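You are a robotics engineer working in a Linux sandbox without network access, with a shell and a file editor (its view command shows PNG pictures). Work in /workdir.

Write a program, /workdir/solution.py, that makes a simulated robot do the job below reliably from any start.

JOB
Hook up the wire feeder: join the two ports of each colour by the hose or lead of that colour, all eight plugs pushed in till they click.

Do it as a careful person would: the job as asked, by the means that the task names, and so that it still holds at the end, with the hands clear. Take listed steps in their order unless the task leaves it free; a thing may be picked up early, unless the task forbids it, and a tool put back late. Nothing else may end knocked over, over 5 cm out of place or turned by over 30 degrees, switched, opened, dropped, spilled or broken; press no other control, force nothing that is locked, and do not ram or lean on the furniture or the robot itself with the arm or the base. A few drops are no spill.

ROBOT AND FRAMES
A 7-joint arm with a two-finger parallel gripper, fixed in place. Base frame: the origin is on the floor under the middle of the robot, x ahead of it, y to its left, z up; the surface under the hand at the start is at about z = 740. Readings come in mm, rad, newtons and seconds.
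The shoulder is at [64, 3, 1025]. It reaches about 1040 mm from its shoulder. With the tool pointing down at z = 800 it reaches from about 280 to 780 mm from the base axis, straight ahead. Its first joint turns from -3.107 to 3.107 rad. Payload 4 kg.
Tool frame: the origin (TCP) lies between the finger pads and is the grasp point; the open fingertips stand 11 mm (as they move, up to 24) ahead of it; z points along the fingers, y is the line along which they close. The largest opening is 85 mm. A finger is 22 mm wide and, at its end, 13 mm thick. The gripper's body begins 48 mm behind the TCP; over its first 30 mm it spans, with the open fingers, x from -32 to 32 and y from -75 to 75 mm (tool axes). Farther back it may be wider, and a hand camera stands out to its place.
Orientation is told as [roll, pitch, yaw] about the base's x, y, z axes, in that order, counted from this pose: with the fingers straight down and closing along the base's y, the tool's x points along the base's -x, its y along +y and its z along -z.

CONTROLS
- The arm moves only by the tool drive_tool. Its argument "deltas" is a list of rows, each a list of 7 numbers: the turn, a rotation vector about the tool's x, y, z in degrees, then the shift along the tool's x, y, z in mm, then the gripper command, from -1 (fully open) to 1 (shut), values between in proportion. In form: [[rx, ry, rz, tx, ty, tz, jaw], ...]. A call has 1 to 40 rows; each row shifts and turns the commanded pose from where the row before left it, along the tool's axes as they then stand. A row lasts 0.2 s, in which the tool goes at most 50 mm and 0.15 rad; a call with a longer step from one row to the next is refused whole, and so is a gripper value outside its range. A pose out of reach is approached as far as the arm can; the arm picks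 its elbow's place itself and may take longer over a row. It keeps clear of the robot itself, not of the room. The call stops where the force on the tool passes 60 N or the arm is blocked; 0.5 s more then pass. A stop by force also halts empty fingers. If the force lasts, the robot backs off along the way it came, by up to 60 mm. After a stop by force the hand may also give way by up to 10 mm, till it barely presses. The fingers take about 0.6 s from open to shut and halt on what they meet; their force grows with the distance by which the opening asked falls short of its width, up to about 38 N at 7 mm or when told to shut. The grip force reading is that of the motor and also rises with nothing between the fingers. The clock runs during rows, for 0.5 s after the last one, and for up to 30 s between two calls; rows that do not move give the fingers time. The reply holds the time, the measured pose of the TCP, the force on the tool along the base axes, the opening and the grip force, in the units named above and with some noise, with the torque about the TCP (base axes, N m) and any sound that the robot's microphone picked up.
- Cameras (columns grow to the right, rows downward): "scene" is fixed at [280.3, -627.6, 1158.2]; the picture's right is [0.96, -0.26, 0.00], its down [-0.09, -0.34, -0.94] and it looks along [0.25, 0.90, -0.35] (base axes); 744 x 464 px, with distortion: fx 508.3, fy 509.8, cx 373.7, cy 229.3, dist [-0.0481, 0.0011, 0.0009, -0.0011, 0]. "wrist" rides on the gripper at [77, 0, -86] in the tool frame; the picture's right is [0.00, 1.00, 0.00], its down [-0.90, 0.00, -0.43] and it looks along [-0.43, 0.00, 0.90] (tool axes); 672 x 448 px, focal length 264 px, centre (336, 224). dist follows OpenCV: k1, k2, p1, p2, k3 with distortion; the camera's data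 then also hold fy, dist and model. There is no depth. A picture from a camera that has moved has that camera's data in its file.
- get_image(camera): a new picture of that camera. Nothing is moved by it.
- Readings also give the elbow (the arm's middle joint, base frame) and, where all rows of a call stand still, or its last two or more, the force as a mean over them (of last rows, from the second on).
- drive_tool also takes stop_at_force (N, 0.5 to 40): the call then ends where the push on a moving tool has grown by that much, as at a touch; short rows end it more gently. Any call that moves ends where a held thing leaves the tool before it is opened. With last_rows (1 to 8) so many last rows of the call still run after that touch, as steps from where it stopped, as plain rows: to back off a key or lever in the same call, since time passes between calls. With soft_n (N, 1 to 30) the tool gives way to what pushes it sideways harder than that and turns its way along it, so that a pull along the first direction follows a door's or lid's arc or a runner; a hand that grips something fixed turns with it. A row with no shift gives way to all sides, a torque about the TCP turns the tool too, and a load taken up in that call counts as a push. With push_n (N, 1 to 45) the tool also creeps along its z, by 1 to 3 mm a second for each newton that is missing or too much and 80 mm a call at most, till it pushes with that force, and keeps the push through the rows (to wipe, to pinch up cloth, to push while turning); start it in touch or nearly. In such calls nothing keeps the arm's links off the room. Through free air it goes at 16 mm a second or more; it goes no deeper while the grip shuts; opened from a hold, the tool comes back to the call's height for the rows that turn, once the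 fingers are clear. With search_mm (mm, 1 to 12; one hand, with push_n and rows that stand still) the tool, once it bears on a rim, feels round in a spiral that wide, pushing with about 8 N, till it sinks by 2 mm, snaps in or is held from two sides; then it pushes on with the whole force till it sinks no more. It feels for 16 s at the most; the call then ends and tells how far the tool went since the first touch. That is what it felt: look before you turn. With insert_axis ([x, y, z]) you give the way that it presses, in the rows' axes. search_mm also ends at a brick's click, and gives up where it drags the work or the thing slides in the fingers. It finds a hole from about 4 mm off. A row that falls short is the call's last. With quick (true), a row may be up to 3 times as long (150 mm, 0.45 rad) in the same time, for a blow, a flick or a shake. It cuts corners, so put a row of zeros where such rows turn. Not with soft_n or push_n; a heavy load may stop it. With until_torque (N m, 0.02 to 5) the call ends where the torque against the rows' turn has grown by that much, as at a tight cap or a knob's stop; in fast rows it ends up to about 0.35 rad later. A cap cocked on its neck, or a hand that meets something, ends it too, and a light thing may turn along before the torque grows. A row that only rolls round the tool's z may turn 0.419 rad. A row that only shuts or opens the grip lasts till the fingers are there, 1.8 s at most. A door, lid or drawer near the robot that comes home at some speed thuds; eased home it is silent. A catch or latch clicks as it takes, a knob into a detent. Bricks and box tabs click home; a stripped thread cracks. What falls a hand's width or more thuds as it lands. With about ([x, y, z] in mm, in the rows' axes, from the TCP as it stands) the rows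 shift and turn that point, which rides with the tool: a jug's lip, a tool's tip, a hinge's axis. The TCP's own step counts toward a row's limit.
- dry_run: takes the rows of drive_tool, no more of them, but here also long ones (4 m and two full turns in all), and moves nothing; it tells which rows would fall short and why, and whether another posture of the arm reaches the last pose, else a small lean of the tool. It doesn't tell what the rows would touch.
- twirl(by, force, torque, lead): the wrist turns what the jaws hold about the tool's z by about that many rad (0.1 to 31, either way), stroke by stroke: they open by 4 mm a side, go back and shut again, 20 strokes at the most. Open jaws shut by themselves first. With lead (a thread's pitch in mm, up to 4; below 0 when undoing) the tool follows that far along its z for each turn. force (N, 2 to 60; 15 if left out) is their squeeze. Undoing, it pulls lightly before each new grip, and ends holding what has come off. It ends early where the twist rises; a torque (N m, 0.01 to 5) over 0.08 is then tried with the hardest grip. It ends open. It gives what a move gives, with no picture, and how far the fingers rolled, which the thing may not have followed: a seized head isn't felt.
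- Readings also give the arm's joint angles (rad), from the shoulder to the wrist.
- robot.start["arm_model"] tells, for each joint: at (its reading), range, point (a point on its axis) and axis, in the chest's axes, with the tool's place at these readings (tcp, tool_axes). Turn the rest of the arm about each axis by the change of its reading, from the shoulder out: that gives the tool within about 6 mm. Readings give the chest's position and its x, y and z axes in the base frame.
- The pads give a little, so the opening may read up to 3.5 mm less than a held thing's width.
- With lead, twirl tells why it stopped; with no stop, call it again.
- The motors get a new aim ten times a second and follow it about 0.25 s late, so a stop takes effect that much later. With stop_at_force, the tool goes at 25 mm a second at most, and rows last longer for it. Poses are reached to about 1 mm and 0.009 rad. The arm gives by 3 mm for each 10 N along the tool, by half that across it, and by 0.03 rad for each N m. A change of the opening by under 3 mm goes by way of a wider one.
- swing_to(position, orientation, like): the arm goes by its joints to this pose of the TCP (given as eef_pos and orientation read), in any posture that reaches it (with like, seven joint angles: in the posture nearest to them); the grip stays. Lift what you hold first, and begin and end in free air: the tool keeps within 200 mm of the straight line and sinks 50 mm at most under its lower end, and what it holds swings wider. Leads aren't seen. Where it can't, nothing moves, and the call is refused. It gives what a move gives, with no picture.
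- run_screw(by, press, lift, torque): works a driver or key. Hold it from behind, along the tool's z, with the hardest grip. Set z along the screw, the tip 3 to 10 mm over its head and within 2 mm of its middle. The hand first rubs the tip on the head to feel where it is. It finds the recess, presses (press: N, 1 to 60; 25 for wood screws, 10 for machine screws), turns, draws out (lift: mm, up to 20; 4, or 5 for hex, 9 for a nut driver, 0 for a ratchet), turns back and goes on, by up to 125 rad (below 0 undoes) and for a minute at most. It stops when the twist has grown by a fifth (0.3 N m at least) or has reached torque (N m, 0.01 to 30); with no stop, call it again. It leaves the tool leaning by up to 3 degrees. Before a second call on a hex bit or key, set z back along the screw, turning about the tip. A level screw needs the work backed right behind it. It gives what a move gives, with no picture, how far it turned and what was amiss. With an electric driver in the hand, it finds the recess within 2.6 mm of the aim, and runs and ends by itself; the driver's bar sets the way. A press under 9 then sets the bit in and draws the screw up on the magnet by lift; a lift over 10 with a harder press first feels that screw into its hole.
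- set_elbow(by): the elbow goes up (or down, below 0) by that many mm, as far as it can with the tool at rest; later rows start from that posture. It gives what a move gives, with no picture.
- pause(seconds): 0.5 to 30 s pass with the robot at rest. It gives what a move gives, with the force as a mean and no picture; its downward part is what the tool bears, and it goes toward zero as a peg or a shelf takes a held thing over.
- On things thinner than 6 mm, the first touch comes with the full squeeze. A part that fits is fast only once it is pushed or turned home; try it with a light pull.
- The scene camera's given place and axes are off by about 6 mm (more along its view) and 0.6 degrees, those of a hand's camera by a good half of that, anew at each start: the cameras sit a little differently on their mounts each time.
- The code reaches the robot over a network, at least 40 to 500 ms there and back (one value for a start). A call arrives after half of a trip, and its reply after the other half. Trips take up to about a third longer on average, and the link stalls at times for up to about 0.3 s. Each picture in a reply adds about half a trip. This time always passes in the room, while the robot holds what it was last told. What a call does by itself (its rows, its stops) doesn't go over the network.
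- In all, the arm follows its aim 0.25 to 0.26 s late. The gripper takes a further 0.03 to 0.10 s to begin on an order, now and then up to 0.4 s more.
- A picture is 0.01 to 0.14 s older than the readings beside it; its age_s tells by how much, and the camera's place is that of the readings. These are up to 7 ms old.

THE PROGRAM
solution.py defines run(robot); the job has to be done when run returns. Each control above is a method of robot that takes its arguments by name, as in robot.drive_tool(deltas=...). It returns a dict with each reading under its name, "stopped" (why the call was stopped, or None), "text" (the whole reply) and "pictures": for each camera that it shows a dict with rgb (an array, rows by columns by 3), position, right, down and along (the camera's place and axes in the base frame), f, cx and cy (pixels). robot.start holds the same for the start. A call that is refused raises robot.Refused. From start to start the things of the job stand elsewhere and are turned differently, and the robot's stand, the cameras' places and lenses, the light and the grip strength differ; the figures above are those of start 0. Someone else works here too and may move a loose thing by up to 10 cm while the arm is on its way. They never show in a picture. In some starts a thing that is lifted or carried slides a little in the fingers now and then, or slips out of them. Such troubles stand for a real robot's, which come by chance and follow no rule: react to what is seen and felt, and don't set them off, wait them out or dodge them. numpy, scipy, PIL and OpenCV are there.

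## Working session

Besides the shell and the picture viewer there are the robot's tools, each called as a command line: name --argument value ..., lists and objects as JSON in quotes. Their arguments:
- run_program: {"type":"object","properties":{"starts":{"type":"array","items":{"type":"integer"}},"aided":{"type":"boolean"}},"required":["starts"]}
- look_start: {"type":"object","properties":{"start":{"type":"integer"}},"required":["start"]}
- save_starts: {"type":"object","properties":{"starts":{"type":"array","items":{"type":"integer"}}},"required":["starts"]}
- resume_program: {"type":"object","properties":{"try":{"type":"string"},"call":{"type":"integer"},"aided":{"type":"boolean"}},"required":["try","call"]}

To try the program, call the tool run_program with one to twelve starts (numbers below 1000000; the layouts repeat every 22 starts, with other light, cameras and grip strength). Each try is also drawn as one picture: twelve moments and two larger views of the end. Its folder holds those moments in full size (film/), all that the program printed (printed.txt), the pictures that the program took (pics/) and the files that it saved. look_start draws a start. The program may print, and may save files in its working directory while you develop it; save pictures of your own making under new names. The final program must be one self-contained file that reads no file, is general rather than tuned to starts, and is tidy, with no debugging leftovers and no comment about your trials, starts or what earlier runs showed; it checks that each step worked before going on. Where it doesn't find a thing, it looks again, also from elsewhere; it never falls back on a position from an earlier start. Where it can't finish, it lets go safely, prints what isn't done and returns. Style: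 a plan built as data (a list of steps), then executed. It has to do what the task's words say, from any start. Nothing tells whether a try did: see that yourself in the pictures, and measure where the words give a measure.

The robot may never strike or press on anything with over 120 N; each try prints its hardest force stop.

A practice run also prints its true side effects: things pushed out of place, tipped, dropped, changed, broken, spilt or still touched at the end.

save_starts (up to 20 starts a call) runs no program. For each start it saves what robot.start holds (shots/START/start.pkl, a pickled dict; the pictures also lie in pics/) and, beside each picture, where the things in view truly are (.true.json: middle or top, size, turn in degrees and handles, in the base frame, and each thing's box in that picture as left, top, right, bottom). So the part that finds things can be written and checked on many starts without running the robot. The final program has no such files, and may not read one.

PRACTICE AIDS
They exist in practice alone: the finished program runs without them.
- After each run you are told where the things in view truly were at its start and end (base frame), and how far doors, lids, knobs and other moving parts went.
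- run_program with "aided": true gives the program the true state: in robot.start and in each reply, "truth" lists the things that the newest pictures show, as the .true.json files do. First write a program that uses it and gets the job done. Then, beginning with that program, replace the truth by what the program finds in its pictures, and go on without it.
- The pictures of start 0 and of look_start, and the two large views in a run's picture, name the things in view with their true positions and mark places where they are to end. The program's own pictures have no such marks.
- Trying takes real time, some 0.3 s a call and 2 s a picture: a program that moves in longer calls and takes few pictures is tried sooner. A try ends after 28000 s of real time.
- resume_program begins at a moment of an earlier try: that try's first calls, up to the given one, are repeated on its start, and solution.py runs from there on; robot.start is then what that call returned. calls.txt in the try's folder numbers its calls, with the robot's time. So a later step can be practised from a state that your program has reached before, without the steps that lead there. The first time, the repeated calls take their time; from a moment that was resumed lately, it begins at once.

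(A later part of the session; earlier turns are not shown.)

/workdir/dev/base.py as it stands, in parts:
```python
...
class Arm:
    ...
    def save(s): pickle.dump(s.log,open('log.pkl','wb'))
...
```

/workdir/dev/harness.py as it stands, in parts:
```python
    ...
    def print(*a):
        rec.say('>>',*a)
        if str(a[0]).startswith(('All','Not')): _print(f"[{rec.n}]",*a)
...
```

```bash
cd /workdir && cat src/00_head.py src/70_plan.py src/60_job.py
```

```text
"""Hook up the wire feeder: join the two ports of each colour by the lead of that colour.

Lengths are in mm, angles in degrees and forces in N. Places are in the robot's base frame,
or in the panel's: s along the row of ports, d out from its face, z up from the floor.
"""
import functools
import itertools
from collections import Counter, namedtuple

import cv2
import numpy as np
from scipy import ndimage
from scipy.optimize import least_squares
from scipy.spatial import KDTree
from scipy.spatial.transform import Rotation

COLOURS = ("red", "green", "blue", "yellow")
UP = np.array([0.0, 0.0, 1.0])

# The equipment. A plug's place is the middle of its coloured barrel.
BENCH_Z = 740.0
PORT_HEIGHT = 40.0
BLOCK_HEIGHT = 86.0
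RING_RADIUS = 20.0
BARREL_RADIUS = 9.0
BARREL_HALF = 13.0
BOOT_END = 24.0
NOSE_END = 34.0
HOSE_RADIUS = 3.5
SEATED_D = 21.0
LEAD_LENGTH = {"red": 320.0, "green": 320.0, "blue": 380.0, "yellow": 380.0}


class Trouble(Exception):
    """A step did not work out. It may be tried again after a new look."""


def unit(vector):
    return np.asarray(vector, float) / np.linalg.norm(vector)


def distance(a, b):
    return np.linalg.norm(a - b, axis=-1)


def wrap(angle):
    return (angle + 180.0) % 360.0 - 180.0


def heading(yaw):
    """The level unit vector of a yaw."""
    return np.array([np.cos(np.radians(yaw)), np.sin(np.radians(yaw)), 0.0])


def yaw_of(vector):
    return float(np.degrees(np.arctan2(vector[1], vector[0])))


def at_height(point, z):
    return np.array([point[0], point[1], z])


def grid(*axes):
    """All points that have their coordinates from these lists."""
    return np.array(list(itertools.product(*axes)), float)


# ---------------------------------------------------------------------------------- the plan

Step = namedtuple("Step", "action arguments tries", defaults=((), 4))
ROUNDS = 3

OPENING = [Step(Job.turn_wrist_over), Step(Job.find_ports), Step(Job.rank_leads)]
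CLOSING = [Step(Job.park)]


def plan(order):
    return ([Step(Job.clear_of_panel, (colour,), 2) for colour in order]
            + [Step(Job.connect, (colour,), 6) for colour in order]
            + [Step(Job.inspect)])


def execute(job, steps):
    """Does the steps in their order, each with a few tries. Gives the actions that did not work out.

    A fit that breaks down on a poor picture raises a ValueError, and is one more reason to look again.
    """
    failed = []
    for step in steps:
        for _ in range(step.tries):
            try:
                step.action(job, *step.arguments)
                break
            except (Trouble, job.robot.Refused, ValueError) as trouble:
                print("%s: %s" % (step.action.__name__, trouble))
                job.let_go()
        else:
            failed.append(step.action)
    return failed


def left_to_do(job, failed):
    left = ["a %s port has no plug" % port.colour for port in job.panel.ports if not port.taken]
    return left + ["not all plugs were seen to be fully in"] * (Job.inspect in failed)


def run(robot):
    job = Job(robot)
    if any(execute(job, [step]) for step in OPENING):
        print("Not done: the ports and leads were not found, and no lead is hooked up.")
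        return
    for _ in range(ROUNDS):
        left = left_to_do(job, execute(job, plan(job.order)))
        if not left:
            break
    execute(job, CLOSING)
    print("Not done: %s." % "; ".join(left) if left else "All eight plugs are in.")
# ----------------------------------------------------------------------------------- the job

# Where the hand camera stands to look: s, d, height over the bench, yaw from the panel's, tilt.
PORT_VIEWS = ((-60, 170, 160, -35, 27), (-170, 190, 190, 0, 27), (-230, 150, 140, 35, 30), (-20, 120, 190, 0, 5),
              (-30, 160, 160, 35, 27), (170, 130, 140, 0, 22), (200, 160, 160, -35, 27))
BENCH_VIEWS = tuple((s, 200, 320, 0, -8) for s in (-340, -150, 40, 230))
OUTER_VIEWS = ((420, 170, 300, 20, -8), (130, 270, 300, 0, -15), (-250, 270, 300, 0, -15), (-520, 170, 300, -20, -8))
SEAT_VIEWS = tuple((s, 165, 200, 0, 17) for s in (-195, -60, 60, 195))
CAMERA_AT = np.array([77.0, 0.0, -86.0])

LOW_HEIGHT = 44.0
CARRY_HEIGHT = 65.0
CROSSING_HEIGHT = 100.0
SHIFT_HEIGHTS = (35.0, 95.0)
LOOSE_OPENING = 2 * BARREL_RADIUS + 4
# Where a plug lies in the tool's axes when it is gripped well, and the most that it may lie back and down.
GOOD_GRIP = np.array([-1.0, 0.0, 17.8])
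MOST_BACK = 5.0
MOST_DOWN = 21.3
SNAG = 8.0
MOVES_PER_TRY = 6
RESCUES_PER_LEAD = 3


def good_grip(plug):
    """The pose in which the fingers have a level plug deep between them and stay off the panel as it goes in."""
    pose = Pose(plug.at, plug.yaw, TILTS[0])
    return pose.shifted(-pose.axes @ GOOD_GRIP)


class Job:
    """The steps of the job, and what the robot knows so far."""

    def __init__(self, robot):
        self.robot, self.arm = robot, Arm(robot)
        self.mount = np.zeros(7)
        self.panel = self.planner = self.held = self.order = None
        self.views, self.tried = [], []
        self.searches, self.rescues = 0, Counter()

    # Looking and getting about.

    def look(self):
        return View(self.robot.get_image(camera="wrist")["pictures"]["wrist"], self.mount, self.arm.opening)

    def look_from(self, s, d, height, yaw, tilt):
        """Looks with the camera at that place before the panel, or as near to it as the arm reaches."""
        pose = Pose(self.panel.place(s, d, self.panel.bench_z + height), self.panel.yaw + yaw, tilt)
        pose = pose.shifted(-pose.axes @ CAMERA_AT)
        while not self.arm.reaches(pose) and distance(pose.at, HOME[0].at) > 50:
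            pose = pose.shifted(10 * unit(HOME[0].at - pose.at))
        self.turn_wrist_over()
        self.travel(pose)
        return self.look()

    def look_along(self, stations):
        """Looks from a row of stations, beginning at its nearer end."""
        self.rise()
        self.arm.width = WIDE_OPEN
        return [self.look_from(*station) for station in sorted(stations, reverse=bool(self.panel.s(self.arm.at) > 0))]

    def travel(self, goal):
        """Takes the empty hand to a pose, over the leads and clear of the machines."""
        panel, arm = self.panel, self.arm
        start = arm.pose
        lowest = min(start.at[2], goal.at[2])
        if lowest > panel.bench_z + 70 and all(panel.clearance(start.towards(goal, share), arm.width) > 12
                                               for share in np.linspace(0, 1, 12)):
            return arm.go(goal)
        way = []
        for pose in (start, goal):
            over = pose._replace(at=at_height(pose.at, max(pose.at[2], panel.bench_z + 130)))
            out = over.shifted(-max(0.0, 120 - panel.d(over.at)) * panel.inward)
            while not arm.reaches(out._replace(yaw=arm.wound(out.at, out.yaw))) and distance(out.at, HOME[0].at) > 250:
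                out = out.shifted(10 * unit((HOME[0].at - out.at) * [1, 1, 0]))
            way.append((over if arm.reaches(over) else out, out))
        return arm.go(way[0][0], way[0][1], way[1][1], way[1][0], goal)

    def rise(self):
        """Lifts the hand out of what is on the bench, giving way to a hose that it hooks, and away from the panel."""
        arm, panel = self.arm, self.panel
        height = panel.bench_z + 100
        for _ in range(6):
            if arm.at[2] > height - 5 or arm.move(arm.pose._replace(at=at_height(arm.at, height)), step=5, guard=SNAG):
                break
            arm.move(arm.pose.shifted(15 * unit(arm.force + 0.01 * UP)), step=5, guard=SNAG)
        if arm.at[2] < height + 25 or panel.d(arm.at) < 80:
            up = arm.pose._replace(at=at_height(arm.at, max(arm.at[2], height)))
            arm.move(up, up.shifted(35 * UP - max(0.0, 100 - panel.d(up.at)) * panel.inward))

    def survey(self):
        """Charts the bench anew, unless nothing has been touched since the last time."""
        if self.planner is None:
            self.views = []
            self.chart_from(BENCH_VIEWS)
        return self.planner

    def chart_from(self, stations):
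        self.views += self.look_along(stations)
        self.check_ports(self.views)
        self.planner = Planner(self.arm, Chart(self.panel, self.views), self.tried)

    def check_ports(self, views):
        """Notes the plugs that have come out of their ports, and those that have stayed in after a failed push."""
        for port in self.panel.ports:
            if has_plug(views, self.panel, port) != port.taken:
                port.taken, self.planner = not port.taken, None
                print("A %s plug is %s its port." % (port.colour, "in" if port.taken else "out of"))

    # Gripping and carrying.

    def come_down(self, grip):
        """Lowers the fingers to a grip till they touch. Gives how far above the bench they stopped."""
        arm, pose = self.arm, grip.pose
        self.planner = None
        arm.go(pose.shifted(32 * UP), step=25)
        arm.settle(pose.shifted(32 * UP))
        if arm.move(pose.shifted(9 * UP), step=5, guard=4):
            arm.move(pose.shifted(-6 * UP), step=1.5, guard=2.5)
        return arm.at[2] - pose.at[2]

    def close(self):
        """Shuts the fingers, with room under them for their swing."""
        arm = self.arm
        swing = lowest_corner(arm.axes, 2 * BARREL_RADIUS) - lowest_corner(arm.axes, arm.width)
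        if swing > 1.0:
            arm.go(arm.pose.shifted(arm.axes[:, 2] * swing / arm.axes[2, 2]))
        arm.grip(0.0)

    def measure(self, plug):
        """Looks at a loose plug from one side and then from above. Gives it, and a grip on it."""
        arm, planner, lying = self.arm, self.planner, self.planner.chart.z
        grip = planner.plug_grip(plug)[0]
        sides = [grip.pose.shifted(HOVER + 40 * UP + side * 70 * heading(plug.yaw + 90)) for side in (-1, 1)]
        arm.width = grip.width
        self.travel(max(sides, key=lambda pose: (self.panel.clearance(pose, grip.width) > 10,
                                                 -distance(pose.at, arm.shoulder))))
        views = [self.look()]
        plug, share = fit_plug(views, plug, np.array([8.0, 8.0, 1.0, 12.0, 4.0]))
        if share > 0.4:
            grip = planner.plug_grip(plug)[0] or grip
            arm.width = grip.width
            arm.go(grip.pose.shifted(HOVER))
            guess, start = plug._replace(at=at_height(plug.at, lying), pitch=0.0), [0, 0, plug.at[2] - lying, 0, 0]
            views.append(self.look())
            plug, share = fit_plug(views, guess, np.array([8.0, 8.0, 4.0, 12.0, 8.0]), start)
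        if plug.at[2] < lying + 1.5 and abs(plug.pitch) < 3.5:
            plug = plug._replace(at=at_height(plug.at, lying), pitch=0.0)
        grip = planner.plug_grip(plug)[0]
        if share < 0.6 or not (grip and points_true(views[-1], plug) and planner.winds_true(plug)):
            raise Trouble("the %s plug does not lie as it was charted" % plug.colour)
        arm.width = grip.width
        return plug, grip

    def hold(self, plug):
        """Checks that the fingers have shut on a plug, which they push to their middle, and notes how it lies."""
        arm = self.arm
        offset, across = (plug.at - arm.at) @ arm.axes, heading(arm.yaw + 90) @ arm.axes
        self.held = Plug(plug.colour, offset - across * offset[1] / across[1], 0.0, plug.pitch - arm.tilt)
        if abs(arm.opening - 2 * BARREL_RADIUS) > 2.0:
            raise Trouble("the fingers do not hold the %s plug by its barrel" % plug.colour)

    def regrip(self, plug):
        """Grips a plug anew, and well, while the bench or its port bears it."""
        self.arm.slide(good_grip(plug), LOOSE_OPENING)
        self.hold(plug)

    def grip_anew(self, planner):
        """Sets the held plug down on the bare bench and grips it well. Tells whether there was a place for that."""
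        arm, plug = self.arm, self.in_hand()
        at = planner.bare_place(plug, self.holding(plug.at, plug.yaw))
        if at is None:
            return False
        there = self.holding(at, plug.yaw)
        self.carry(arm.pose.shifted(12 * UP), there.shifted(12 * UP))
        arm.move(there, step=2.0, guard=4)
        self.regrip(self.in_hand()._replace(pitch=0.0))
        return True

    def take(self, plug):
        """Grips a loose plug. If only the fingertips get hold of it, it is gripped anew."""
        arm, planner = self.arm, self.planner
        plug, grip = self.measure(plug)
        if self.come_down(grip) > 9 + plug.at[2] - planner.chart.z:
            raise Trouble("something is under the fingers beside the %s plug" % plug.colour)
        self.close()
        self.hold(plug)
        if self.held.at[2] > MOST_DOWN or arm.tilt > STEEPEST_GOOD_TILT:
            self.grip_anew(planner)

    def in_hand(self):
        """The held plug in the base frame. It is kept in the tool's axes, with its pitch less the tool's tilt."""
        arm, held = self.arm, self.held
        return Plug(held.colour, arm.at + arm.axes @ held.at, arm.yaw, held.pitch + arm.tilt)

    def check_grip(self):
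        """Looks at how the plug sits in the fingers now, for it may have slid. Tells whether it can go in like that."""
        arm, view, guess, fits = self.arm, self.look(), self.in_hand(), []
        for pitch, slide in grid((0, -20, 20), (0, -6, 6, -12, 12, -18, -24)):
            fits.append(fit_plug([view], guess, np.array([4.0, 0.5, 1.5, 1.5, 12.0]), [slide, 0, 0, 0, pitch]))
            if fits[-1][1] > 0.8:
                break
        # Seen end on, a plug's outline can fit by chance: the more a fit is tipped, the clearer it has to be.
        plug, share = max(fits, key=lambda fit: fit[1] - 0.005 * abs(fit[0].pitch - guess.pitch))
        if share < 0.55 or not arm.holds:
            raise Trouble("the %s plug is not seen between the fingers" % plug.colour)
        self.held = Plug(plug.colour, (plug.at - arm.at) @ arm.axes * [1, 0, 1], 0.0, plug.pitch - arm.tilt)
        askew = abs(self.held.pitch + self.holding(plug.at, plug.yaw).tilt)
        return abs(arm.opening - 2 * BARREL_RADIUS) < 2.0 and self.held.at[0] < BARREL_HALF - 2 and askew < 6

    def holding(self, at, yaw, pitch=0.0):
        """The pose that has the held plug at a place, as near to that pitch as the hand may lean."""
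        pose = Pose(at, yaw, float(np.clip(pitch - self.held.pitch, 2.0, 36.0)))
        return pose.shifted(-pose.axes @ self.held.at)

    def carry(self, *way):
        """Goes slowly along the poses. If the hand or the lead snags, it goes back the way it came."""
        arm, options = self.arm, {"step": 5.0, "turn": 3.0, "guard": SNAG}
        poses, held = [arm.pose, *arm.between(way, 4.5, 2.7)], arm.holds
        arrived = arm.move(*way, **options)
        if held and not arm.holds:
            raise Trouble("the lead has slipped out of the fingers")
        if not arrived:
            passed = int(np.argmin([distance(pose.at, arm.at) + abs(pose.yaw - arm.yaw) for pose in poses]))
            arm.move(*poses[passed::-1], **options)
            raise Trouble("the hand or the lead has snagged")

    def let_go(self):
        """Sets down whatever the fingers hold, opens them and lifts them clear."""
        arm, panel = self.arm, self.panel
        self.held = self.planner = None
        if panel is None:
            return
        if arm.holds:
            if arm.at[2] > panel.bench_z + 45 and panel.d(arm.at) < 90:
                arm.move(arm.pose.shifted((panel.d(arm.at) - 90) * panel.inward), step=5, guard=SNAG)
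            arm.move(arm.pose._replace(at=at_height(arm.at, panel.bench_z + 20)), step=4, guard=3)
        if arm.width == 0.0:
            arm.grip(PLUG_OPENING)
        self.rise()

    # The moves.

    def short(self):
        """How far the held plug is from being seated."""
        return self.panel.d(self.in_hand().at) - SEATED_D

    def ease(self):
        """Gives way to the force on the hand, by as much as the arm is sprung."""
        for _ in range(3):
            if np.linalg.norm(self.arm.force) > 5:
                self.arm.move(self.arm.pose.shifted(0.2 * self.arm.force))

    def press(self):
        """Pushes the held plug on till it bottoms in its port. Tells whether it clicked."""
        self.arm.move(self.arm.pose.shifted((self.short() + 16) * self.panel.inward), step=1.5, guard=24)
        clicked = self.arm.clicked
        self.ease()
        return clicked

    def push_home(self, port):
        """Pushes the held plug into a port. Tells whether it clicked or bears a pull; if not, it is drawn back."""
        arm, panel, inward = self.arm, self.panel, self.panel.inward
        seat = self.holding(seated_plug(panel, port).at, panel.yaw)
        if self.short() > 18:
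            self.carry(seat.shifted(-23 * inward))
            arm.settle(seat.shifted(-23 * inward))
        arm.move(seat.shifted(7 * inward), step=2.0, guard=6)
        if not arm.clicked and self.short() > 9:
            arm.note(self.robot.drive_tool(deltas=arm.still(3), push_n=20, search_mm=4,
                                           insert_axis=(inward @ arm.axes).tolist()))
        port.clicked = arm.clicked
        if self.short() < 9:
            if self.held.at[0] > MOST_BACK:
                self.ease()
                self.regrip(seated_plug(panel, port, self.short()))
            port.clicked |= self.press()
        if self.short() < 2.5 and (port.clicked or not arm.move(arm.pose.shifted(-8 * inward), step=0.8, guard=9)):
            return True
        self.ease()
        arm.move(arm.pose.shifted((self.short() - 32) * inward), step=4, guard=15)
        return False

    def release(self):
        self.held = None
        self.arm.grip(PLUG_OPENING)
        self.rise()

    def way_to(self, port):
        """The way of the held plug to a port. It turns late, so that the other end of its lead is not swung far out.

        Where there is room, the first plug of a lead goes low and nose up: the bench then brakes its hose.
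        """
        arm, panel, here, s = self.arm, self.panel, self.in_hand().at, self.panel.s(port.at)

        def way(height, d, pitch=0.0):
            z, slant = panel.bench_z + height, panel.yaw + np.clip(arm.yaw - panel.yaw, -65, 65)
            return [self.holding(panel.place(panel.s(here), max(panel.d(here), 75), z), arm.yaw),
                    self.holding(panel.place(s, d + 20, z), slant, pitch),
                    self.holding(panel.place(s, d, z), panel.yaw, pitch),
                    self.holding(port.at - min(d, 55) * panel.inward, panel.yaw)]

        def is_free(poses):
            between = arm.between(poses, 10, 6)
            return (all(panel.clearance(pose, 2 * BARREL_RADIUS) > 8 for pose in poses)
                    and all(arm.reaches(pose) and panel.hose_gap(pose.at) > 25 for pose in between))

        seated = [other for other in panel.ports if other.taken]
        if all(other.colour != port.colour and distance(other.at, port.at) > 90 for other in seated):
            for pitch in (15.0, 10.0, 5.0, 0.0):
                if is_free(way(LOW_HEIGHT, 50, pitch)):
                    return way(LOW_HEIGHT, 50, pitch)
        low, high = sorted((panel.s(here), s))
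        crossing = any(other.colour != port.colour and low - 20 < panel.s(other.at) < high + 20 for other in seated)
        return way(CROSSING_HEIGHT if crossing else CARRY_HEIGHT, 65)

    def plug_in(self, plug, port):
        """Takes a plug to a port and pushes it in. If it has slid too far on the way, it is gripped anew."""
        planner = self.planner
        self.take(plug)
        self.carry(self.arm.pose.shifted(12 * UP), *self.way_to(port))
        for _ in range(4):
            if not self.check_grip():
                if not self.grip_anew(planner):
                    raise Trouble("the %s plug does not sit well in the fingers" % port.colour)
                self.carry(self.arm.pose.shifted(12 * UP), *self.way_to(port))
            elif self.push_home(port):
                port.taken = True
                self.release()
                if not port.clicked:
                    self.inspect()
                return
        raise Trouble("the %s plug does not go in" % port.colour)

    def reseat(self, port, proud):
        """Pushes home a plug that stands proud of its port. If it jams, it is eased back and pushed again."""
        plug = seated_plug(self.panel, port, proud)
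        self.planner, self.arm.width = None, PLUG_OPENING
        self.travel(good_grip(plug).shifted(HOVER))
        self.carry(good_grip(plug))
        self.close()
        self.hold(plug)
        if not self.press() and self.short() > 2.5:
            self.arm.move(self.arm.pose.shifted(-4 * self.panel.inward), step=1.5, guard=15)
            self.press()
        self.release()

    def shift(self, colour, spot, grip, there):
        """Takes a hose between the fingers, carries it to another place and lays it down.

        A plug that is out of sight may hang over the bench's edge: then it is lifted as high as a seated plug lets it.
        """
        arm, panel = self.arm, self.panel
        tethers = [(port.at - spot.at) * [1, 1, 0] for port in panel.ports_of(colour, [True])]
        highest = np.interp(min(map(np.linalg.norm, tethers), default=np.inf), (170, 245), SHIFT_HEIGHTS)
        lift = (SHIFT_HEIGHTS[0] if self.planner.chart.plugs[colour] else highest) * UP
        arm.width = grip.width
        self.travel(grip.pose.shifted(HOVER))
        spots = Chart(panel, [self.look()]).spots(colour)
        near = min(spots, key=lambda other: distance(other.at, spot.at), default=None)
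        if near is None or distance(near.at, spot.at) > 25:
            raise Trouble("the %s hose does not lie as it was charted" % colour)
        across = heading(grip.pose.yaw + 90)
        if self.come_down(grip._replace(pose=grip.pose.shifted((near.at - spot.at) @ across * across))) > 5:
            raise Trouble("something is under the fingers beside the %s hose" % colour)
        self.close()
        if not 2.5 < arm.opening < 10:
            raise Trouble("the fingers do not hold the %s hose" % colour)
        slack = 0.2 * lift[2] * sum(map(unit, tethers))
        self.carry(arm.pose.shifted(lift + slack), there.shifted(lift), there.shifted(12 * UP))
        self.let_go()

    def rake(self, at, grip):
        """Puts the shut fingers behind a lead and draws it out from the panel."""
        arm, panel = self.arm, self.panel
        arm.width = grip.width
        self.travel(grip.pose.shifted(HOVER - 15 * panel.inward))
        if self.come_down(grip) > 5:
            raise Trouble("the fingers have no room behind the lead")
        start = arm.pose.shifted(1.2 * UP)
        self.carry(start, start.shifted(-max(50.0, 95 - panel.d(at)) * panel.inward))
        arm.go(arm.pose.shifted(12 * panel.inward + 10 * UP))
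        self.rise()

    def make(self, move):
        """Makes a move, and notes where it was tried or, if it has laid a lead down, where to."""
        self.tried.append((move.action, move.at))
        getattr(self, move.action)(*move.arguments)
        if move.goal is not None:
            self.tried[-1] = ("lay", move.goal)

    def keep_on_bench(self):
        """Sees to the loose leads that the others have pushed to the bench's edge."""
        for colour in COLOURS:
            move = self.rescues[colour] < RESCUES_PER_LEAD and self.survey().rescue(colour)
            if move:
                self.rescues[colour] += 1
                self.make(move)

    # The steps.

    def turn_wrist_over(self):
        """Turns the wrist over: at the start, and whenever it has flipped back on a way."""
        arm = self.arm
        if not arm.turned_over:
            if self.panel:
                self.rise()
                arm.move(arm.pose._replace(at=HOME[0].at))
            arm.swing(*STRAIGHT_WRIST)
            arm.swing(*HOME)

    def find_ports(self):
        """Finds the row of ports from afar, then measures it and the camera's mount from near by."""
        views, panel, aside = [], None, 25.0 * self.searches * (-1) ** self.searches
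        self.mount, self.searches = np.zeros(7), self.searches + 1
        self.turn_wrist_over()
        for azimuth in (25, -15, 65, -55, 105):
            self.arm.go(Pose(at_height(460 * heading(azimuth), BENCH_Z + 270), azimuth - 5.0, 20.0))
            views.append(self.look())
            panel = row_of(views)
            if panel and len(panel.ports) >= 6:
                break
        if not panel:
            raise Trouble("the ports are not in sight")
        self.panel, mount = panel, self.mount
        views += [self.look_from(s + aside, *rest) for s, *rest in PORT_VIEWS]
        for reaches in ((9.0, 5.0), (7.0, 4.0, 2.5)):
            panel, mount, misfit = calibrate(views, row_of(views) or panel, mount, reaches)
        if sorted(port.colour for port in panel.ports) != sorted(2 * COLOURS) or misfit > 0.6:
            raise Trouble("two ports of each colour are not clear in the pictures")
        panel.bench_tint = bench_tint(views, panel)
        self.panel, self.mount = panel, mount

    def rank_leads(self):
        self.order = self.survey().ranking()

    def clear_of_panel(self, colour):
        """Draws a lead out from the panel if it has to be, while no plugs stand in the way."""
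        for _ in range(MOVES_PER_TRY):
            planner = self.survey()
            plugs = planner.chart.plugs[colour]
            if not plugs or any(planner.plug_grips(plug) for plug in plugs):
                return
            move = planner.next_move(colour)
            if not move:
                return
            self.make(move)

    def connect(self, colour):
        """Sees to it that both plugs of a lead are in their ports."""
        for _ in range(MOVES_PER_TRY):
            if not self.panel.ports_of(colour, [False]):
                return
            self.keep_on_bench()
            move = self.survey().catch_up(self.order[:self.order.index(colour)]) or self.planner.next_move(colour)
            if not move:
                self.chart_from(OUTER_VIEWS)
                move = self.planner.next_move(colour)
            if not move:
                raise Trouble("there is no place to take hold of the %s lead" % colour)
            self.make(move)
        if self.panel.ports_of(colour, [False]):
            raise Trouble("the %s lead does not come to lie where its plug can be gripped" % colour)

    def inspect(self):
        """Looks whether each plug is still fully in, and pushes home those that stand proud."""
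        panel, views = self.panel, self.look_along(SEAT_VIEWS)
        self.check_ports(views)
        proud = {port: stands_proud(views, panel, port) for port in panel.ports if port.taken}
        for port in proud:
            if proud[port] > 1.0:
                self.reseat(port, proud[port])
        if max(proud.values(), default=0.0) > 2.0:
            raise Trouble("a plug stood proud of its port")

    def park(self):
        self.rise()
        self.travel(HOME[0])
```

```bash
cd /workdir && cat src/55_planner.py
```

```text
# -------------------------------------------------------------------- choosing the next move

PLUG_OPENING = 28.0
HOSE_OPENING = 22.0
HOVER = 55.0 * UP
TILTS = (12.0, 22.0, 5.0, 30.0)
RAKE_TILT = 20.0
# How far from its port a hose is pinched at least; and at least, to lift an end of it back over the bench's edge.
NEAR_PINCH = 150.0
FAR_PINCH = 232.0
STEEPEST_GOOD_TILT = 25.0
# Where it is cramped the hand stands off to the left or right: how far, how much wider it opens, its roll and tilt.
STANCES = [(aside, wider, 0.0, tilt) for aside, wider in ((0, 0), (4, -2), (-4, -2), (17, 30), (-17, 30))
           for tilt in TILTS]
LEANING_STANCES = [(17 * side, 30, -8.0 * side, tilt) for side in (1, -1) for tilt in (12.0, 5.0)]
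# The costs of moves are reckoned in mm of detour.
INWARD_COST = 100.0
PERCH_COST = 120.0
CRAMPED_COST = 200.0
TANGLE_COST = 250.0
LOOSEN_COST = 450.0
LOOP_COST = 700.0
RETRY_COST = 200.0

Grip = namedtuple("Grip", "pose width")
Move = namedtuple("Move", "cost action at arguments goal", defaults=(None,))


def cheapest(moves):
    return min(moves, key=lambda move: move.cost, default=None)


def footprint(grip):
    """The patch of the bench under and between the open fingers."""
    pose, half = grip.pose, grip.width / 2 + 12
    marks = grid((-11, 0, 11), np.linspace(-half, half, 13))
    return pose.at + 18 * pose.axes[:, 2] + marks @ np.array([heading(pose.yaw), heading(pose.yaw + 90)])


def on_bench(panel, pose, width):
    """The grip that has a pose's place between the fingers and their tips on the bench."""
    axes = pose.axes
    rise = panel.bench_z + lowest_corner(axes, width) - pose.at[2]
    return Grip(pose.shifted(axes[:, 2] * rise / axes[2, 2]), width)


class Planner:
    """Chooses grips and moves from a chart of the bench and from the moves that were tried before."""

    def __init__(self, arm, chart, tried):
        self.arm, self.chart, self.panel, self.tried = arm, chart, chart.panel, tried

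    def repeats(self, action, at, within=30.0):
        return sum(name == action and distance(place, at) < within for name, place in self.tried)

    def move(self, cost, action, at, *arguments, goal=None):
        return Move(cost + RETRY_COST * self.repeats(action, at), action, at, arguments, goal)

    def next_move(self, colour):
        """The best move toward getting a plug of a lead in, or None."""
        moves = self.takes(self.chart.plugs[colour])
        if all(move.cost > LOOSEN_COST for move in moves):
            moves += self.loosenings(colour)
        return cheapest(moves)

    def catch_up(self, colours):
        """The best easy move for leads that had to be passed over and may have come free, or None."""
        moves = self.takes(plug for colour in colours for plug in self.chart.plugs[colour])
        return cheapest(move for move in moves if move.cost < LOOSEN_COST)

    def rescue(self, colour):
        """The best move to keep a loose lead at the bench's edge from sliding off, or None.

        It is drawn in by its hose, or plugged in at one end if it will then lie out of the others' way.
        """
        def out_of_the_way(plug):
            port, cost = self.port_for(plug)
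            return cost < INWARD_COST and not self.chart.crossed(colour, plug.at, port.at)

        panel, brink = self.panel, self.chart.brink(colour)
        if brink is None or panel.ports_of(colour, [True]):
            return None
        end = min(self.chart.plugs[colour] + self.chart.spots(colour), default=None,
                  key=lambda part: distance(part.at, brink))
        moves = self.shifts(colour, end)
        if all(panel.ports_of(port.colour, [True]) for port in panel.ports_within(colour)):
            moves += self.takes(filter(out_of_the_way, self.chart.plugs[colour]))
        return cheapest(moves)

    # The order of the leads.

    def depth_of(self, colour):
        """How far from the panel a lead lies."""
        return np.mean([self.panel.d(spot.at) for spot in self.chart.spots(colour)] or [0.0])

    def swept_by(self, colour):
        """The leads that lie farther out than this one before both its ports, where its free end will swing."""
        out = np.outer([self.depth_of(colour), LEAD_LENGTH[colour]], -self.panel.inward)
        return set.intersection(*(self.chart.crossed(colour, *(port.at + out)) for port in self.panel.ports_of(colour)))

    def ranking(self):
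        """A lead waits for those with ports between its own and, if it can, for those that it would sweep aside.

        Otherwise the inner leads come first, and those that lie nearer to the panel.
        """
        order, within = [], self.panel.ports_within

        def waits(colour):
            return any(port.colour not in order for port in within(colour))

        def rank(colour):
            sweeps = any(other not in order and not waits(other) for other in self.swept_by(colour))
            return waits(colour), sweeps, len(within(colour)), self.depth_of(colour)

        for _ in COLOURS:
            order.append(min((colour for colour in COLOURS if colour not in order), key=rank))
        return order

    # Grips.

    def can_set_down(self, grip, room=2.0):
        return (self.arm.reaches(grip.pose) and self.arm.reaches(grip.pose.shifted(HOVER))
                and self.panel.clearance(grip.pose, grip.width) > room)

    def grips(self, at, yaw, opening, stances=STANCES):
        """The grips on something on the bench, with the hand along a yaw, for which it has reach and room."""
        for aside, wider, roll, tilt in stances:
            pose = Pose(at + aside * heading(yaw + 90), self.arm.wound(at, yaw), tilt, roll)
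            grip = on_bench(self.panel, pose, opening + wider)
            if self.can_set_down(grip):
                yield grip

    def plug_grips(self, plug):
        """The grips on a plug, the best first."""
        return sorted(self.grips(plug.at, plug.yaw, PLUG_OPENING, STANCES + LEANING_STANCES), key=self.flaws)

    def flaws(self, grip):
        """Whether a grip has only the fingers' corners on the plug, and whether it nearly grazes the panel."""
        return grip.pose.tilt > STEEPEST_GOOD_TILT, self.panel.clearance(*grip) < 5.0

    def in_loop(self, at):
        """Tells whether a place is within the loop of a connected lead, where the fingers may hook it."""
        return self.chart.read(self.chart.loops, at)[0] > 0.5

    def free_grip(self, colour, grips):
        """The first of these grips whose fingers come down on the bare bench, or None."""
        return next((grip for grip in grips if self.chart.gaps(colour, footprint(grip))[0] > 2.5), None)

    def plug_grip(self, plug):
        """A grip on a plug, or None; and whether its fingers will perch on another hose."""
        grips = self.plug_grips(plug)
        grip = self.free_grip(plug.colour, grips)
        if grip:
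            return grip, False
        return next((grip for grip in grips if grip.width <= PLUG_OPENING
                     and self.chart.gaps(plug.colour, footprint(grip))[1] > 2.5), None), True

    def bare_place(self, plug, pose):
        """The nearest place on the bare bench to set down a plug, held in that pose, and grip it anew; or None."""
        seated = self.panel.ports_of(plug.colour, [True])
        steps = np.arange(-80.0, 81.0, 8.0)
        for by in sorted(grid(steps, steps, [0.0]), key=np.linalg.norm):
            at = at_height(plug.at + by, self.chart.z)
            grips = [on_bench(self.panel, each, PLUG_OPENING)
                     for each in (pose.shifted(at - plug.at), Pose(at, plug.yaw, TILTS[0]))]
            if (all(distance(at, port.at) < distance(plug.at, port.at) + 5 for port in seated)
                    and self.chart.read(self.chart.inland, at)[0] > 35
                    and all(self.chart.gaps(plug.colour, footprint(grip))[0] > 10 and self.can_set_down(grip, 5.0)
                            for grip in grips)):
                return at
        return None

    # Taking a plug to its port.

    def resting_place(self, port, side, length, radius=145.0, bend=90.0):
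        """Where a lead runs, that far from its plug in a port, when it bends to one side and then goes straight."""
        turn = min(np.radians(bend), max(0.0, length - BOOT_END) / radius)
        straight = max(0.0, length - BOOT_END - radius * turn)
        s = self.panel.s(port.at) + side * (radius * (1 - np.cos(turn)) + straight * np.sin(turn))
        d = SEATED_D + BOOT_END + radius * np.sin(turn) + straight * np.cos(turn)
        at = self.panel.place(s, d, self.panel.bench_z + HOSE_RADIUS)
        return Spot(at, self.panel.yaw + 180 - side * np.degrees(turn))

    def open_side(self, colour):
        """For a lead that is in one port, the way along the panel to its other port."""
        (taken,), (empty,) = (self.panel.ports_of(colour, [state]) for state in (True, False))
        return np.sign(self.panel.s(empty.at) - self.panel.s(taken.at))

    def port_for(self, plug):
        """The port for a plug, and its cost. A lead is better pulled than pushed, and left lying to the outside."""
        panel, ports = self.panel, self.panel.ports_of(plug.colour, [False])
        if len(ports) == 1:
            return ports[0], 0.0
        ends = [other.at for other in self.chart.plugs[plug.colour] if other is not plug]
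        tail = panel.s(ends[0] if ends else plug.at - LEAD_LENGTH[plug.colour] * heading(plug.yaw))
        side = 1 if tail > panel.s(plug.at) else -1
        port = ports[0] if side > 0 else ports[1]
        rest = panel.s(self.resting_place(port, side, LEAD_LENGTH[plug.colour]).at)
        return port, 0.5 * max(0.0, side * (rest - tail)) + INWARD_COST * (panel.ends[0] < rest < panel.ends[1])

    def tangles(self, plug, port):
        """In how many ways a lead gets mixed up with others if this is the first plug of it to go in.

        It may be carried back over a lead that lies on it. An outer lead also swings straight out from the port
        and over the bench's edge, and there may be no room to pinch it and bring it back.
        """
        panel, colour = self.panel, plug.colour
        if panel.ports_of(colour, [True]):
            return 0
        pinch = Grip(Pose(port.at - (FAR_PINCH + 30) * panel.inward, panel.yaw, 0.0), HOSE_OPENING)
        return (bool(self.chart.lying_on(colour) & self.chart.crossed(colour, plug.at, port.at))
                + bool(panel.ports_within(colour) and not self.free_grip(colour, [pinch])))

    def winds_true(self, plug):
        """Tells whether the wrist can turn a plug to face the panel without putting a loop in its lead."""
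        turn = self.arm.wound(plug.at, plug.yaw) - self.panel.yaw
        if self.panel.ports_of(plug.colour, [True]):
            return -60 < self.open_side(plug.colour) * turn < 190
        return abs(turn) < 170

    def takes(self, plugs):
        """Moves that take one of these plugs to a port."""
        moves = []
        for plug in plugs:
            (grip, perched), (port, cost) = self.plug_grip(plug), self.port_for(plug)
            if grip and self.winds_true(plug) and self.chart.read(self.chart.inland, plug.at)[0] > 15:
                cost += CRAMPED_COST * (grip.pose.roll != 0 or any(self.flaws(grip)))
                cost += PERCH_COST * perched + TANGLE_COST * self.tangles(plug, port)
                cost += LOOP_COST * self.in_loop(plug.at)
                moves.append(self.move(cost, "plug_in", plug.at, plug, port))
        return moves

    # Moving a lead so that a plug of it can be taken.

    def loosenings(self, colour):
        def cost(plug):
            return self.port_for(plug)[1] + max(0.0, 3 * (distance(plug.at, self.arm.shoulder) - 750))

        plug = min(self.chart.plugs[colour], key=cost, default=None)
        return self.shifts(colour, plug) + (self.rakes(plug) if plug else [])

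    def crowding(self, colour, place):
        """How bad a place is for a plug: near other leads, the bench's edge or the machines, out of reach, or tried."""
        grip = on_bench(self.panel, Pose(place.at, self.arm.wound(place.at, place.yaw), TILTS[0]), PLUG_OPENING)
        gap = self.chart.gaps(colour, footprint(grip))[0]
        cost = 4 * max(0.0, 25 - gap) + 10 * max(0.0, 8 - gap)
        cost += 3 * max(0.0, 15 - self.chart.gaps(colour, place.at + NOSE_END * heading(place.yaw))[0])
        cost += 3 * max(0.0, 75 - self.chart.read(self.chart.inland, place.at)[0])
        cost += 4 * max(0.0, 35 - self.panel.clearance(*grip))
        cost += RETRY_COST * (self.repeats("plug_in", place.at) + self.repeats("lay", place.at, 20.0) / 2)
        return cost + 300 * (self.in_loop(place.at) or not self.arm.reaches(grip.pose.shifted(2 * HOVER)))

    def curves(self, port):
        """The ways in which a lead may lie from its port: cost, place of its end, radius and bend; the best first."""
        curves = []
        for radius, bend in grid(np.arange(80, 181, 20), (70, 90, 105, 120)):
            end = self.resting_place(port, self.open_side(port.colour), LEAD_LENGTH[port.colour], radius, bend)
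            cost = self.crowding(port.colour, end) + 0.2 * abs(radius - 130) + abs(bend - 90)
            curves.append((cost, end, radius, bend))
        return sorted(curves, key=lambda entry: entry[0])[:12]

    def clearings(self, colour, end):
        """Places for the end of a loose lead, about parallel to the panel, and their costs; the best first."""
        parallel = self.panel.yaw + 90 * np.sign(wrap(end.yaw - self.panel.yaw))
        turn = wrap(parallel - end.yaw)
        yaw = end.yaw + turn - np.clip(turn, -15, 15)
        places = []
        for along, across in grid(np.arange(-60, 161, 20), np.arange(-120, 121, 15)):
            place = Spot(end.at + along * heading(yaw) + across * heading(yaw + 90), yaw)
            if np.hypot(along, across) > 25:
                places.append((self.crowding(colour, place) + 0.2 * np.hypot(along, across) + max(0.0, -along), place))
        return sorted(places, key=lambda entry: entry[0])[:12]

    def shifts(self, colour, plug):
        """Moves that take a lead by its hose to a better place."""
        panel, seated = self.panel, self.panel.ports_of(colour, [True])
        least = NEAR_PINCH if plug or self.chart.brink(colour) is None else FAR_PINCH
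        spots = [spot for spot in self.chart.spots(colour) if self.chart.read(self.chart.inland, spot.at)[0] > 25
                 and self.chart.gaps(colour, spot.at)[0] > 20
                 and all(distance(spot.at, port.at) > least for port in seated)]
        if not spots:
            return []
        if plug:
            end = Spot(plug.at, plug.yaw)
        elif seated:
            end = max(spots, key=lambda spot: distance(spot.at, seated[0].at))
        else:
            end = min(spots, key=lambda spot: distance(spot.at, self.arm.shoulder))
        places, moves = self.curves(seated[0]) if seated else self.clearings(colour, end), []
        for spot, half in itertools.product(spots, (0, 180)):
            grip = self.free_grip(colour, self.grips(spot.at, spot.yaw + half, HOSE_OPENING))
            if not grip:
                continue
            tightness = max(0.0, 1 - self.chart.gaps(colour, footprint(grip))[0] / 15)
            for cost, place, *curve in places:
                at, turn = self.curved(seated[0], spot, plug, *curve) if seated else self.moved(spot, end, place)
                there = on_bench(panel, Pose(at, grip.pose.yaw + turn, grip.pose.tilt), HOSE_OPENING)
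                if distance(at, spot.at) > 20 and self.can_set_down(there, 5.0):
                    cost += LOOSEN_COST + distance(spot.at, end.at) + abs(grip.width - HOSE_OPENING)
                    cost += CRAMPED_COST * tightness + PERCH_COST * (self.free_grip(colour, [there]) is None)
                    cost += LOOP_COST / 2 * (self.in_loop(spot.at) or self.in_loop(at))
                    moves.append(self.move(cost, "shift", spot.at, colour, spot, grip, there.pose, goal=place.at))
        return moves

    def curved(self, port, spot, plug, *curve):
        """Where a spot of a lead goes, and how far it turns, to lie in a curve from its port."""
        length = chord = distance(spot.at, port.at) - SEATED_D
        onward = spot.at - port.at
        if plug:
            longest = chord * np.interp(chord, (130, 230), (1.1, 1.3))
            length = min(LEAD_LENGTH[port.colour] - distance(spot.at, plug.at), longest)
            onward = plug.at - spot.at if distance(spot.at, plug.at) < 150 else onward
        goal, away = self.resting_place(port, self.open_side(port.colour), length, *curve), self.panel.yaw + 180
        yaw = spot.yaw + 180 * (heading(spot.yaw) @ onward < 0)
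        return goal.at, wrap(goal.yaw - away) - wrap(yaw - away)

    @staticmethod
    def moved(spot, end, place):
        """Where a spot of a lead goes, and how far it turns, for the lead's end to come to a place."""
        turn = place.yaw - end.yaw
        return place.at + Rotation.from_euler("z", turn, degrees=True).apply(spot.at - end.at), turn

    def rakes(self, plug):
        """Moves that draw a loose lead out from the panel with the shut fingers."""
        panel, moves = self.panel, []
        if panel.d(plug.at) > 60:
            return []
        for at, thickness in [(plug.at, 14.0)] + [(spot.at, 8.0) for spot in self.chart.spots(plug.colour)]:
            for spare in (6.0, 3.0, 0.0):
                behind = at_height(at + (thickness + spare + 11) * panel.inward, panel.bench_z + 4)
                grip = on_bench(panel, Pose(behind, panel.yaw, RAKE_TILT), 0.0)
                if panel.d(at) < 70 and self.can_set_down(grip, 1.0):
                    cost = LOOSEN_COST + distance(at, plug.at) + 130 - 5 * spare
                    moves.append(self.move(cost, "rake", at, at, grip))
                    break
        return moves
```

```bash
cd /workdir && python3 - <<'E'
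from PIL import Image
import glob
fs=sorted(glob.glob('runs/048_start775386/film/*'))[:8]
W,H=260,330
m=Image.new('RGB',(4*W*1,2*H))
ims=[]
for i,f in enumerate(fs):
    im=Image.open(f).crop((210,20,440,370)).resize((int(230*1.7),int(350*1.7)),Image.LANCZOS)
    ims.append(im)
w,h=ims[0].size
m=Image.new('RGB',(4*w,2*h))
for i,im in enumerate(ims): m.paste(im,((i%4)*w,(i//4)*h))
m.save('v/m.png'); print(m.size)
E
cat src/50_chart.py; cat dev/q19.py
```

```text
(1564, 1190)
# --------------------------------------------------------------------------------- the bench

CELL = 1.5
CHART_CORNER = np.array([-720.0, -130.0])
CHART_SIZE = np.array([1440.0, 530.0])
BRINK = 3.0
WOOD_TINTS = 0.16

# What a plug looks like from above: groups of points in its own axes, and what its colour and black on them count.
PLUG_PATTERN = ((grid(np.linspace(-11, 11, 7), (-6.5, -3, 0, 3, 6.5)), 1.0, 0.0),
                (grid(np.linspace(-11, 11, 7), (-12.5, 12.5)), -0.7, 0.0),
                (grid((19, 22, 25), (-6.5, 0, 6.5)), -0.5, 0.0),
                (grid((16, 18, 20), (-1.5, 1.5)), 0.0, -0.4),
                (grid((-16, -18, -20), (-1.5, 1.5)), 0.0, 0.4),
                (grid((-20, -23, -26), (-8, 8)), -0.4, 0.0),
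                (grid((-29, -32, -35, -38), (-1, 1)), 0.4, 0.0))

Spot = namedtuple("Spot", "at yaw")


def bench_tint(views, panel):
    """The tint that the bench has in this light, taken from the part of it before the ports."""
    places = panel.place(*grid(np.linspace(*panel.ends, 30), np.linspace(30, 200, 12)).T, panel.bench_z)
    return np.median(np.vstack([view.tints(places) for view in views]), 0)


class Chart:
    """What lies on the bench, as seen from straight above. Each cell is taken from its steepest view."""

    def __init__(self, panel, views):
        self.panel, self.z = panel, panel.bench_z + BARREL_RADIUS
        s, d = np.meshgrid(*(np.arange(low, low + size, CELL) for low, size in zip(CHART_CORNER, CHART_SIZE)))
        self.points = panel.place(s, d, self.z)
        layers = {name: np.zeros(s.shape, bool) for name in (*COLOURS, "wood", "black")}
        steepest = np.full(s.shape, 0.55)
        for view in views:
            pixels = view.project(self.points)
            steep = (view.at[2] - self.z) / distance(self.points, view.at)
            at_face = s + (panel.s(view.at) - s) * np.clip(-d / np.maximum(panel.d(view.at) - d, 1.0), 0, 1)
            hidden = (d < 4) & (np.maximum(s, at_face) > panel.ends[0]) & (np.minimum(s, at_face) < panel.ends[1])
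            better = (steep > steepest) & view.clear(pixels) & ~hidden
            steepest[better] = steep[better]
            wood = distance(view.tint, panel.bench_tint) < WOOD_TINTS
            for name, mask in {**view.masks, "wood": wood, "black": view.black}.items():
                layers[name][better] = sample(mask, pixels[better]) > 0.5
        self.inland, self.black = self.find_bench(layers["wood"]), layers["black"]
        # Closing fills the streaks that highlights leave in a colour.
        self.layers = {colour: self.without_specks(ndimage.binary_closing(layers[colour], np.ones((3, 3)))
                                                   & (self.inland > 0)) for colour in COLOURS}
        self.plugs = {colour: self.find_plugs(colour) for colour in COLOURS if colour != "yellow"}
        for plug in sum(self.plugs.values(), []):
            # A brass nose looks yellow.
            self.layers["yellow"] &= ~self.stroke(plug, BARREL_HALF + 6, NOSE_END - 4, BARREL_RADIUS + 3)
        self.plugs["yellow"] = self.find_plugs("yellow")
        self.loops, self.room = self.find_loops(), {}

    def cells(self, points):
        return (np.stack([self.panel.s(points), self.panel.d(points)], -1) - CHART_CORNER) / CELL

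    def read(self, image, points):
        return sample(image, self.cells(np.atleast_2d(points)))

    def stroke(self, plug, start, end, radius):
        """The cells near a stretch of a plug's axis."""
        ends = self.cells(plug.at + np.outer([start, end], heading(plug.yaw))).round().astype(int).tolist()
        return cv2.line(np.zeros(self.inland.shape, np.uint8), *map(tuple, ends), 1, int(2 * radius / CELL)) > 0

    @staticmethod
    def thickness(mask):
        """For each cell of a mask, how far it is from the nearest one outside."""
        return CELL * cv2.distanceTransform(mask.astype(np.uint8), cv2.DIST_L2, cv2.DIST_MASK_PRECISE)

    @staticmethod
    def without_specks(mask):
        labels, _ = ndimage.label(mask)
        return mask & (np.bincount(labels.ravel())[labels] * CELL ** 2 > 40)

    def find_bench(self, wood):
        """For each cell, how far it is inside the bench's edge."""
        labels, count = ndimage.label(self.without_specks(ndimage.binary_opening(wood, iterations=2)))
        bench = np.zeros(wood.shape, np.uint8)
        if count:
            joined, _ = ndimage.label(self.thickness(labels == 0) < 14)
            cells = np.argwhere((joined == np.bincount(joined[labels > 0]).argmax()) & (labels > 0))
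            cv2.fillConvexPoly(bench, cv2.convexHull(cells[:, ::-1].astype(np.int32)), 1)
        return self.thickness(bench)

    def find_plugs(self, colour):
        """The loose plugs of a colour, the clearest first."""
        mask = self.layers[colour]
        coloured, black = (cv2.GaussianBlur(layer.astype(np.float32), (0, 0), 0.8) for layer in (mask, self.black))
        labels, count = ndimage.label(self.thickness(mask) > 6.6)
        places = grid(np.arange(-6, 6.1, 1.5), (-1.5, 0, 1.5), np.radians(np.arange(0, 360, 6)))
        found = []
        for label in range(1, count + 1):
            middle = np.argwhere(labels == label).mean(0)[::-1]
            turns = np.exp(1j * places[:, 2:])
            centres = complex(*middle) + (places[:, :1] + 1j * places[:, 1:2]) * turns / CELL
            scores = np.zeros(len(places))
            for points, in_colour, in_black in PLUG_PATTERN:
                cells = centres + turns * (points @ [1, 1j]) / CELL
                image = in_colour * coloured + in_black * black
                scores += sample(image, np.stack([cells.real, cells.imag], -1)).mean(1)
            best = scores.argmax()
            s, d = CHART_CORNER + CELL * np.array([centres[best, 0].real, centres[best, 0].imag])
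            plug = Plug(colour, self.panel.place(s, d, self.z), self.panel.yaw + 90 + np.degrees(places[best, 2]), 0.0)
            seated = any(abs(s - self.panel.s(port.at)) < 30 and d < 40 for port in self.panel.ports_of(colour, [True]))
            if scores[best] > 0.85 and not seated:
                found.append((scores[best], plug))
        found.sort(key=lambda entry: -entry[0])
        return [plug for _, plug in found[:len(self.panel.ports_of(colour, [False]))]]

    def find_loops(self):
        """The cells within the loops of the leads that are in both their ports."""
        loops = np.zeros(self.inland.shape, np.uint8)
        for colour, mask in self.layers.items():
            if mask.any() and not self.panel.ports_of(colour, [False]):
                labels, _ = ndimage.label(mask)
                cells = np.argwhere(mask & (np.bincount(labels.ravel())[labels] * CELL ** 2 > 150))
                if len(cells):
                    cv2.fillConvexPoly(loops, cv2.convexHull(cells[:, ::-1].astype(np.int32)), 1)
        return loops

    def brink(self, colour):
        """The place where a lead has come to the bench's edge, or None."""
        cells = self.layers[colour] & (self.inland < BRINK)
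        return self.points[cells].mean(0) if cells.any() else None

    def spots(self, colour):
        """Places along the hose of a colour, away from its plugs, with the way it runs there."""
        mask = self.layers[colour]
        thickness = self.thickness(mask)
        hose = self.points[mask]
        spots = []
        for point in self.points[mask & (thickness == ndimage.maximum_filter(thickness, 3))]:
            if (any(distance(point, spot.at) < 10 for spot in spots)
                    or any(distance(point, plug.at) < BOOT_END + 12 for plug in self.plugs[colour])):
                continue
            near = hose[distance(hose, point) < 15]
            _, spreads, axes = np.linalg.svd(near - near.mean(0), full_matrices=False)
            if len(near) > 28 and spreads[0] > 2.2 * spreads[1]:
                spots.append(Spot(at_height(near.mean(0), self.panel.bench_z + HOSE_RADIUS), yaw_of(axes[0])))
        return spots

    def whole_lead(self, colour):
        """The cells of a lead, with its pieces joined where something hides it."""
        labels, count = ndimage.label(self.layers[colour])
        pieces = [np.argwhere(labels == label)[:, ::-1] for label in range(1, count + 1)]
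        lead, joined = self.layers[colour].astype(np.uint8), pieces[:1]
        del pieces[:1]
        while pieces:
            tree = KDTree(np.vstack(joined))
            links = [tree.query(piece) for piece in pieces]
            index = int(np.argmin([lengths.min() for lengths, _ in links]))
            (lengths, others), piece = links[index], pieces.pop(index)
            if CELL * lengths.min() < 130:
                ends = (piece[lengths.argmin()], tree.data[others[lengths.argmin()]])
                cv2.line(lead, *(tuple(map(int, end)) for end in ends), 1, int(2 * HOSE_RADIUS / CELL))
            joined.append(piece)
        return lead > 0

    def crossed(self, colour, start, end):
        """The colours of the other leads that lie on a straight way."""
        way = np.linspace(start, end, int(distance(start, end) / CELL) + 2)
        return {other for other in COLOURS if other != colour and self.read(self.whole_lead(other), way).max() > 0.5}

    def lying_on(self, colour):
        """The colours of the other leads that hide a part of a lead."""
        hidden = self.whole_lead(colour) & ~self.layers[colour]
        return {other for other in COLOURS if np.sum(hidden & self.layers[other]) > 4}

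    def gaps(self, colour, points):
        """How far these points stay from the leads of the other colours, and from their plugs alone."""
        if colour not in self.room:
            others = [other for other in COLOURS if other != colour]
            plugs = np.zeros(self.inland.shape, bool)
            for plug in (plug for other in others for plug in self.plugs[other]):
                plugs |= self.stroke(plug, -BOOT_END, NOSE_END - 3, 4.0) | self.stroke(plug, 0, BARREL_HALF, 8.5)
            leads = np.any([plugs, *(self.whole_lead(other) for other in others)], 0)
            self.room[colour] = (self.thickness(~leads), self.thickness(~plugs))
        return [float(self.read(room, points).min()) for room in self.room[colour]]
exec(open('dev/t3.py').read().split("if __name__")[0])
d='runs/047_start390600/pics/'
N=[int(f[-13:-10]) for f in sorted(glob.glob(d+'*wrist.png'))][1:]
def pic(n):
    p=json.load(open(d+'%03d_wrist.json'%n)); p['rgb']=np.array(Image.open(d+'%03d_wrist.png'%n).convert('RGB')); return p
V=[View(pic(n),np.zeros(7),85) for n in N if n<=23]; P=row_of(V); m=np.zeros(7)
for re in ((9.,5.),(7.,4.,2.5)): P,m,mis=calibrate(V,row_of(V) or P,m,re)
P.bench_tint=bench_tint(V,P); P.ports[6].taken=True
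class R: pass
r=R(); r.start=pickle.load(open(sorted(glob.glob('shots/*/start.pkl'))[0],'rb'))
sd=lambda a:(round(float(P.s(a)),1),round(float(P.d(a)),1),round(float(a[2]),1))
ims=[]
for a,b in ((121,123),(136,139),(168,170),(208,210)):
    i=N.index(a); C=Chart(P,[View(pic(n),m,85) for n in N[i-4:i]]); pl=Planner(Arm(r),C,[]); plug=C.plugs['red'][0]
    g=pl.plug_grip(plug); print('chart',sd(plug.at),round(plug.yaw,1),g[0] and (g[0].width,g[0].pose.tilt),g[1],pl.winds_true(plug))
    v=[View(pic(a),m,28),View(pic(b),m,28)]
    plug,sh=fit_plug(v[:1],plug,np.array([8.,8,1,12,4])); guess,start=plug._replace(at=at_height(plug.at,C.z),pitch=0.0),[0,0,plug.at[2]-C.z,0,0]
    plug,sh=fit_plug(v,guess,np.array([8.,8,4,12,8]),start); g=pl.plug_grip(plug)
    marks=[plug.at+grid(way*np.array([17,19,21]),(-1,1),(3,))@plug.axes.T for way in(-1,1)]
    print('  fit',sd(plug.at),round(plug.yaw,1),round(plug.pitch,1),round(sh,2),g[0] and (g[0].width,g[0].pose.tilt),g[1],points_true(v[1],plug),[round(sample(v[1].value,v[1].project(x)).mean()) for x in marks],pl.winds_true(plug),[round(C.gaps('red',footprint(x))[1],1) for x in pl.plug_grips(plug) if x.width<=28])
    if a in(121,208): ims+= [v[1].rgb[60:350,186:486], np.ascontiguousarray(draw(C)[0:290,380:680])]
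Image.fromarray(np.hstack(ims)).save('v/m.png')
```

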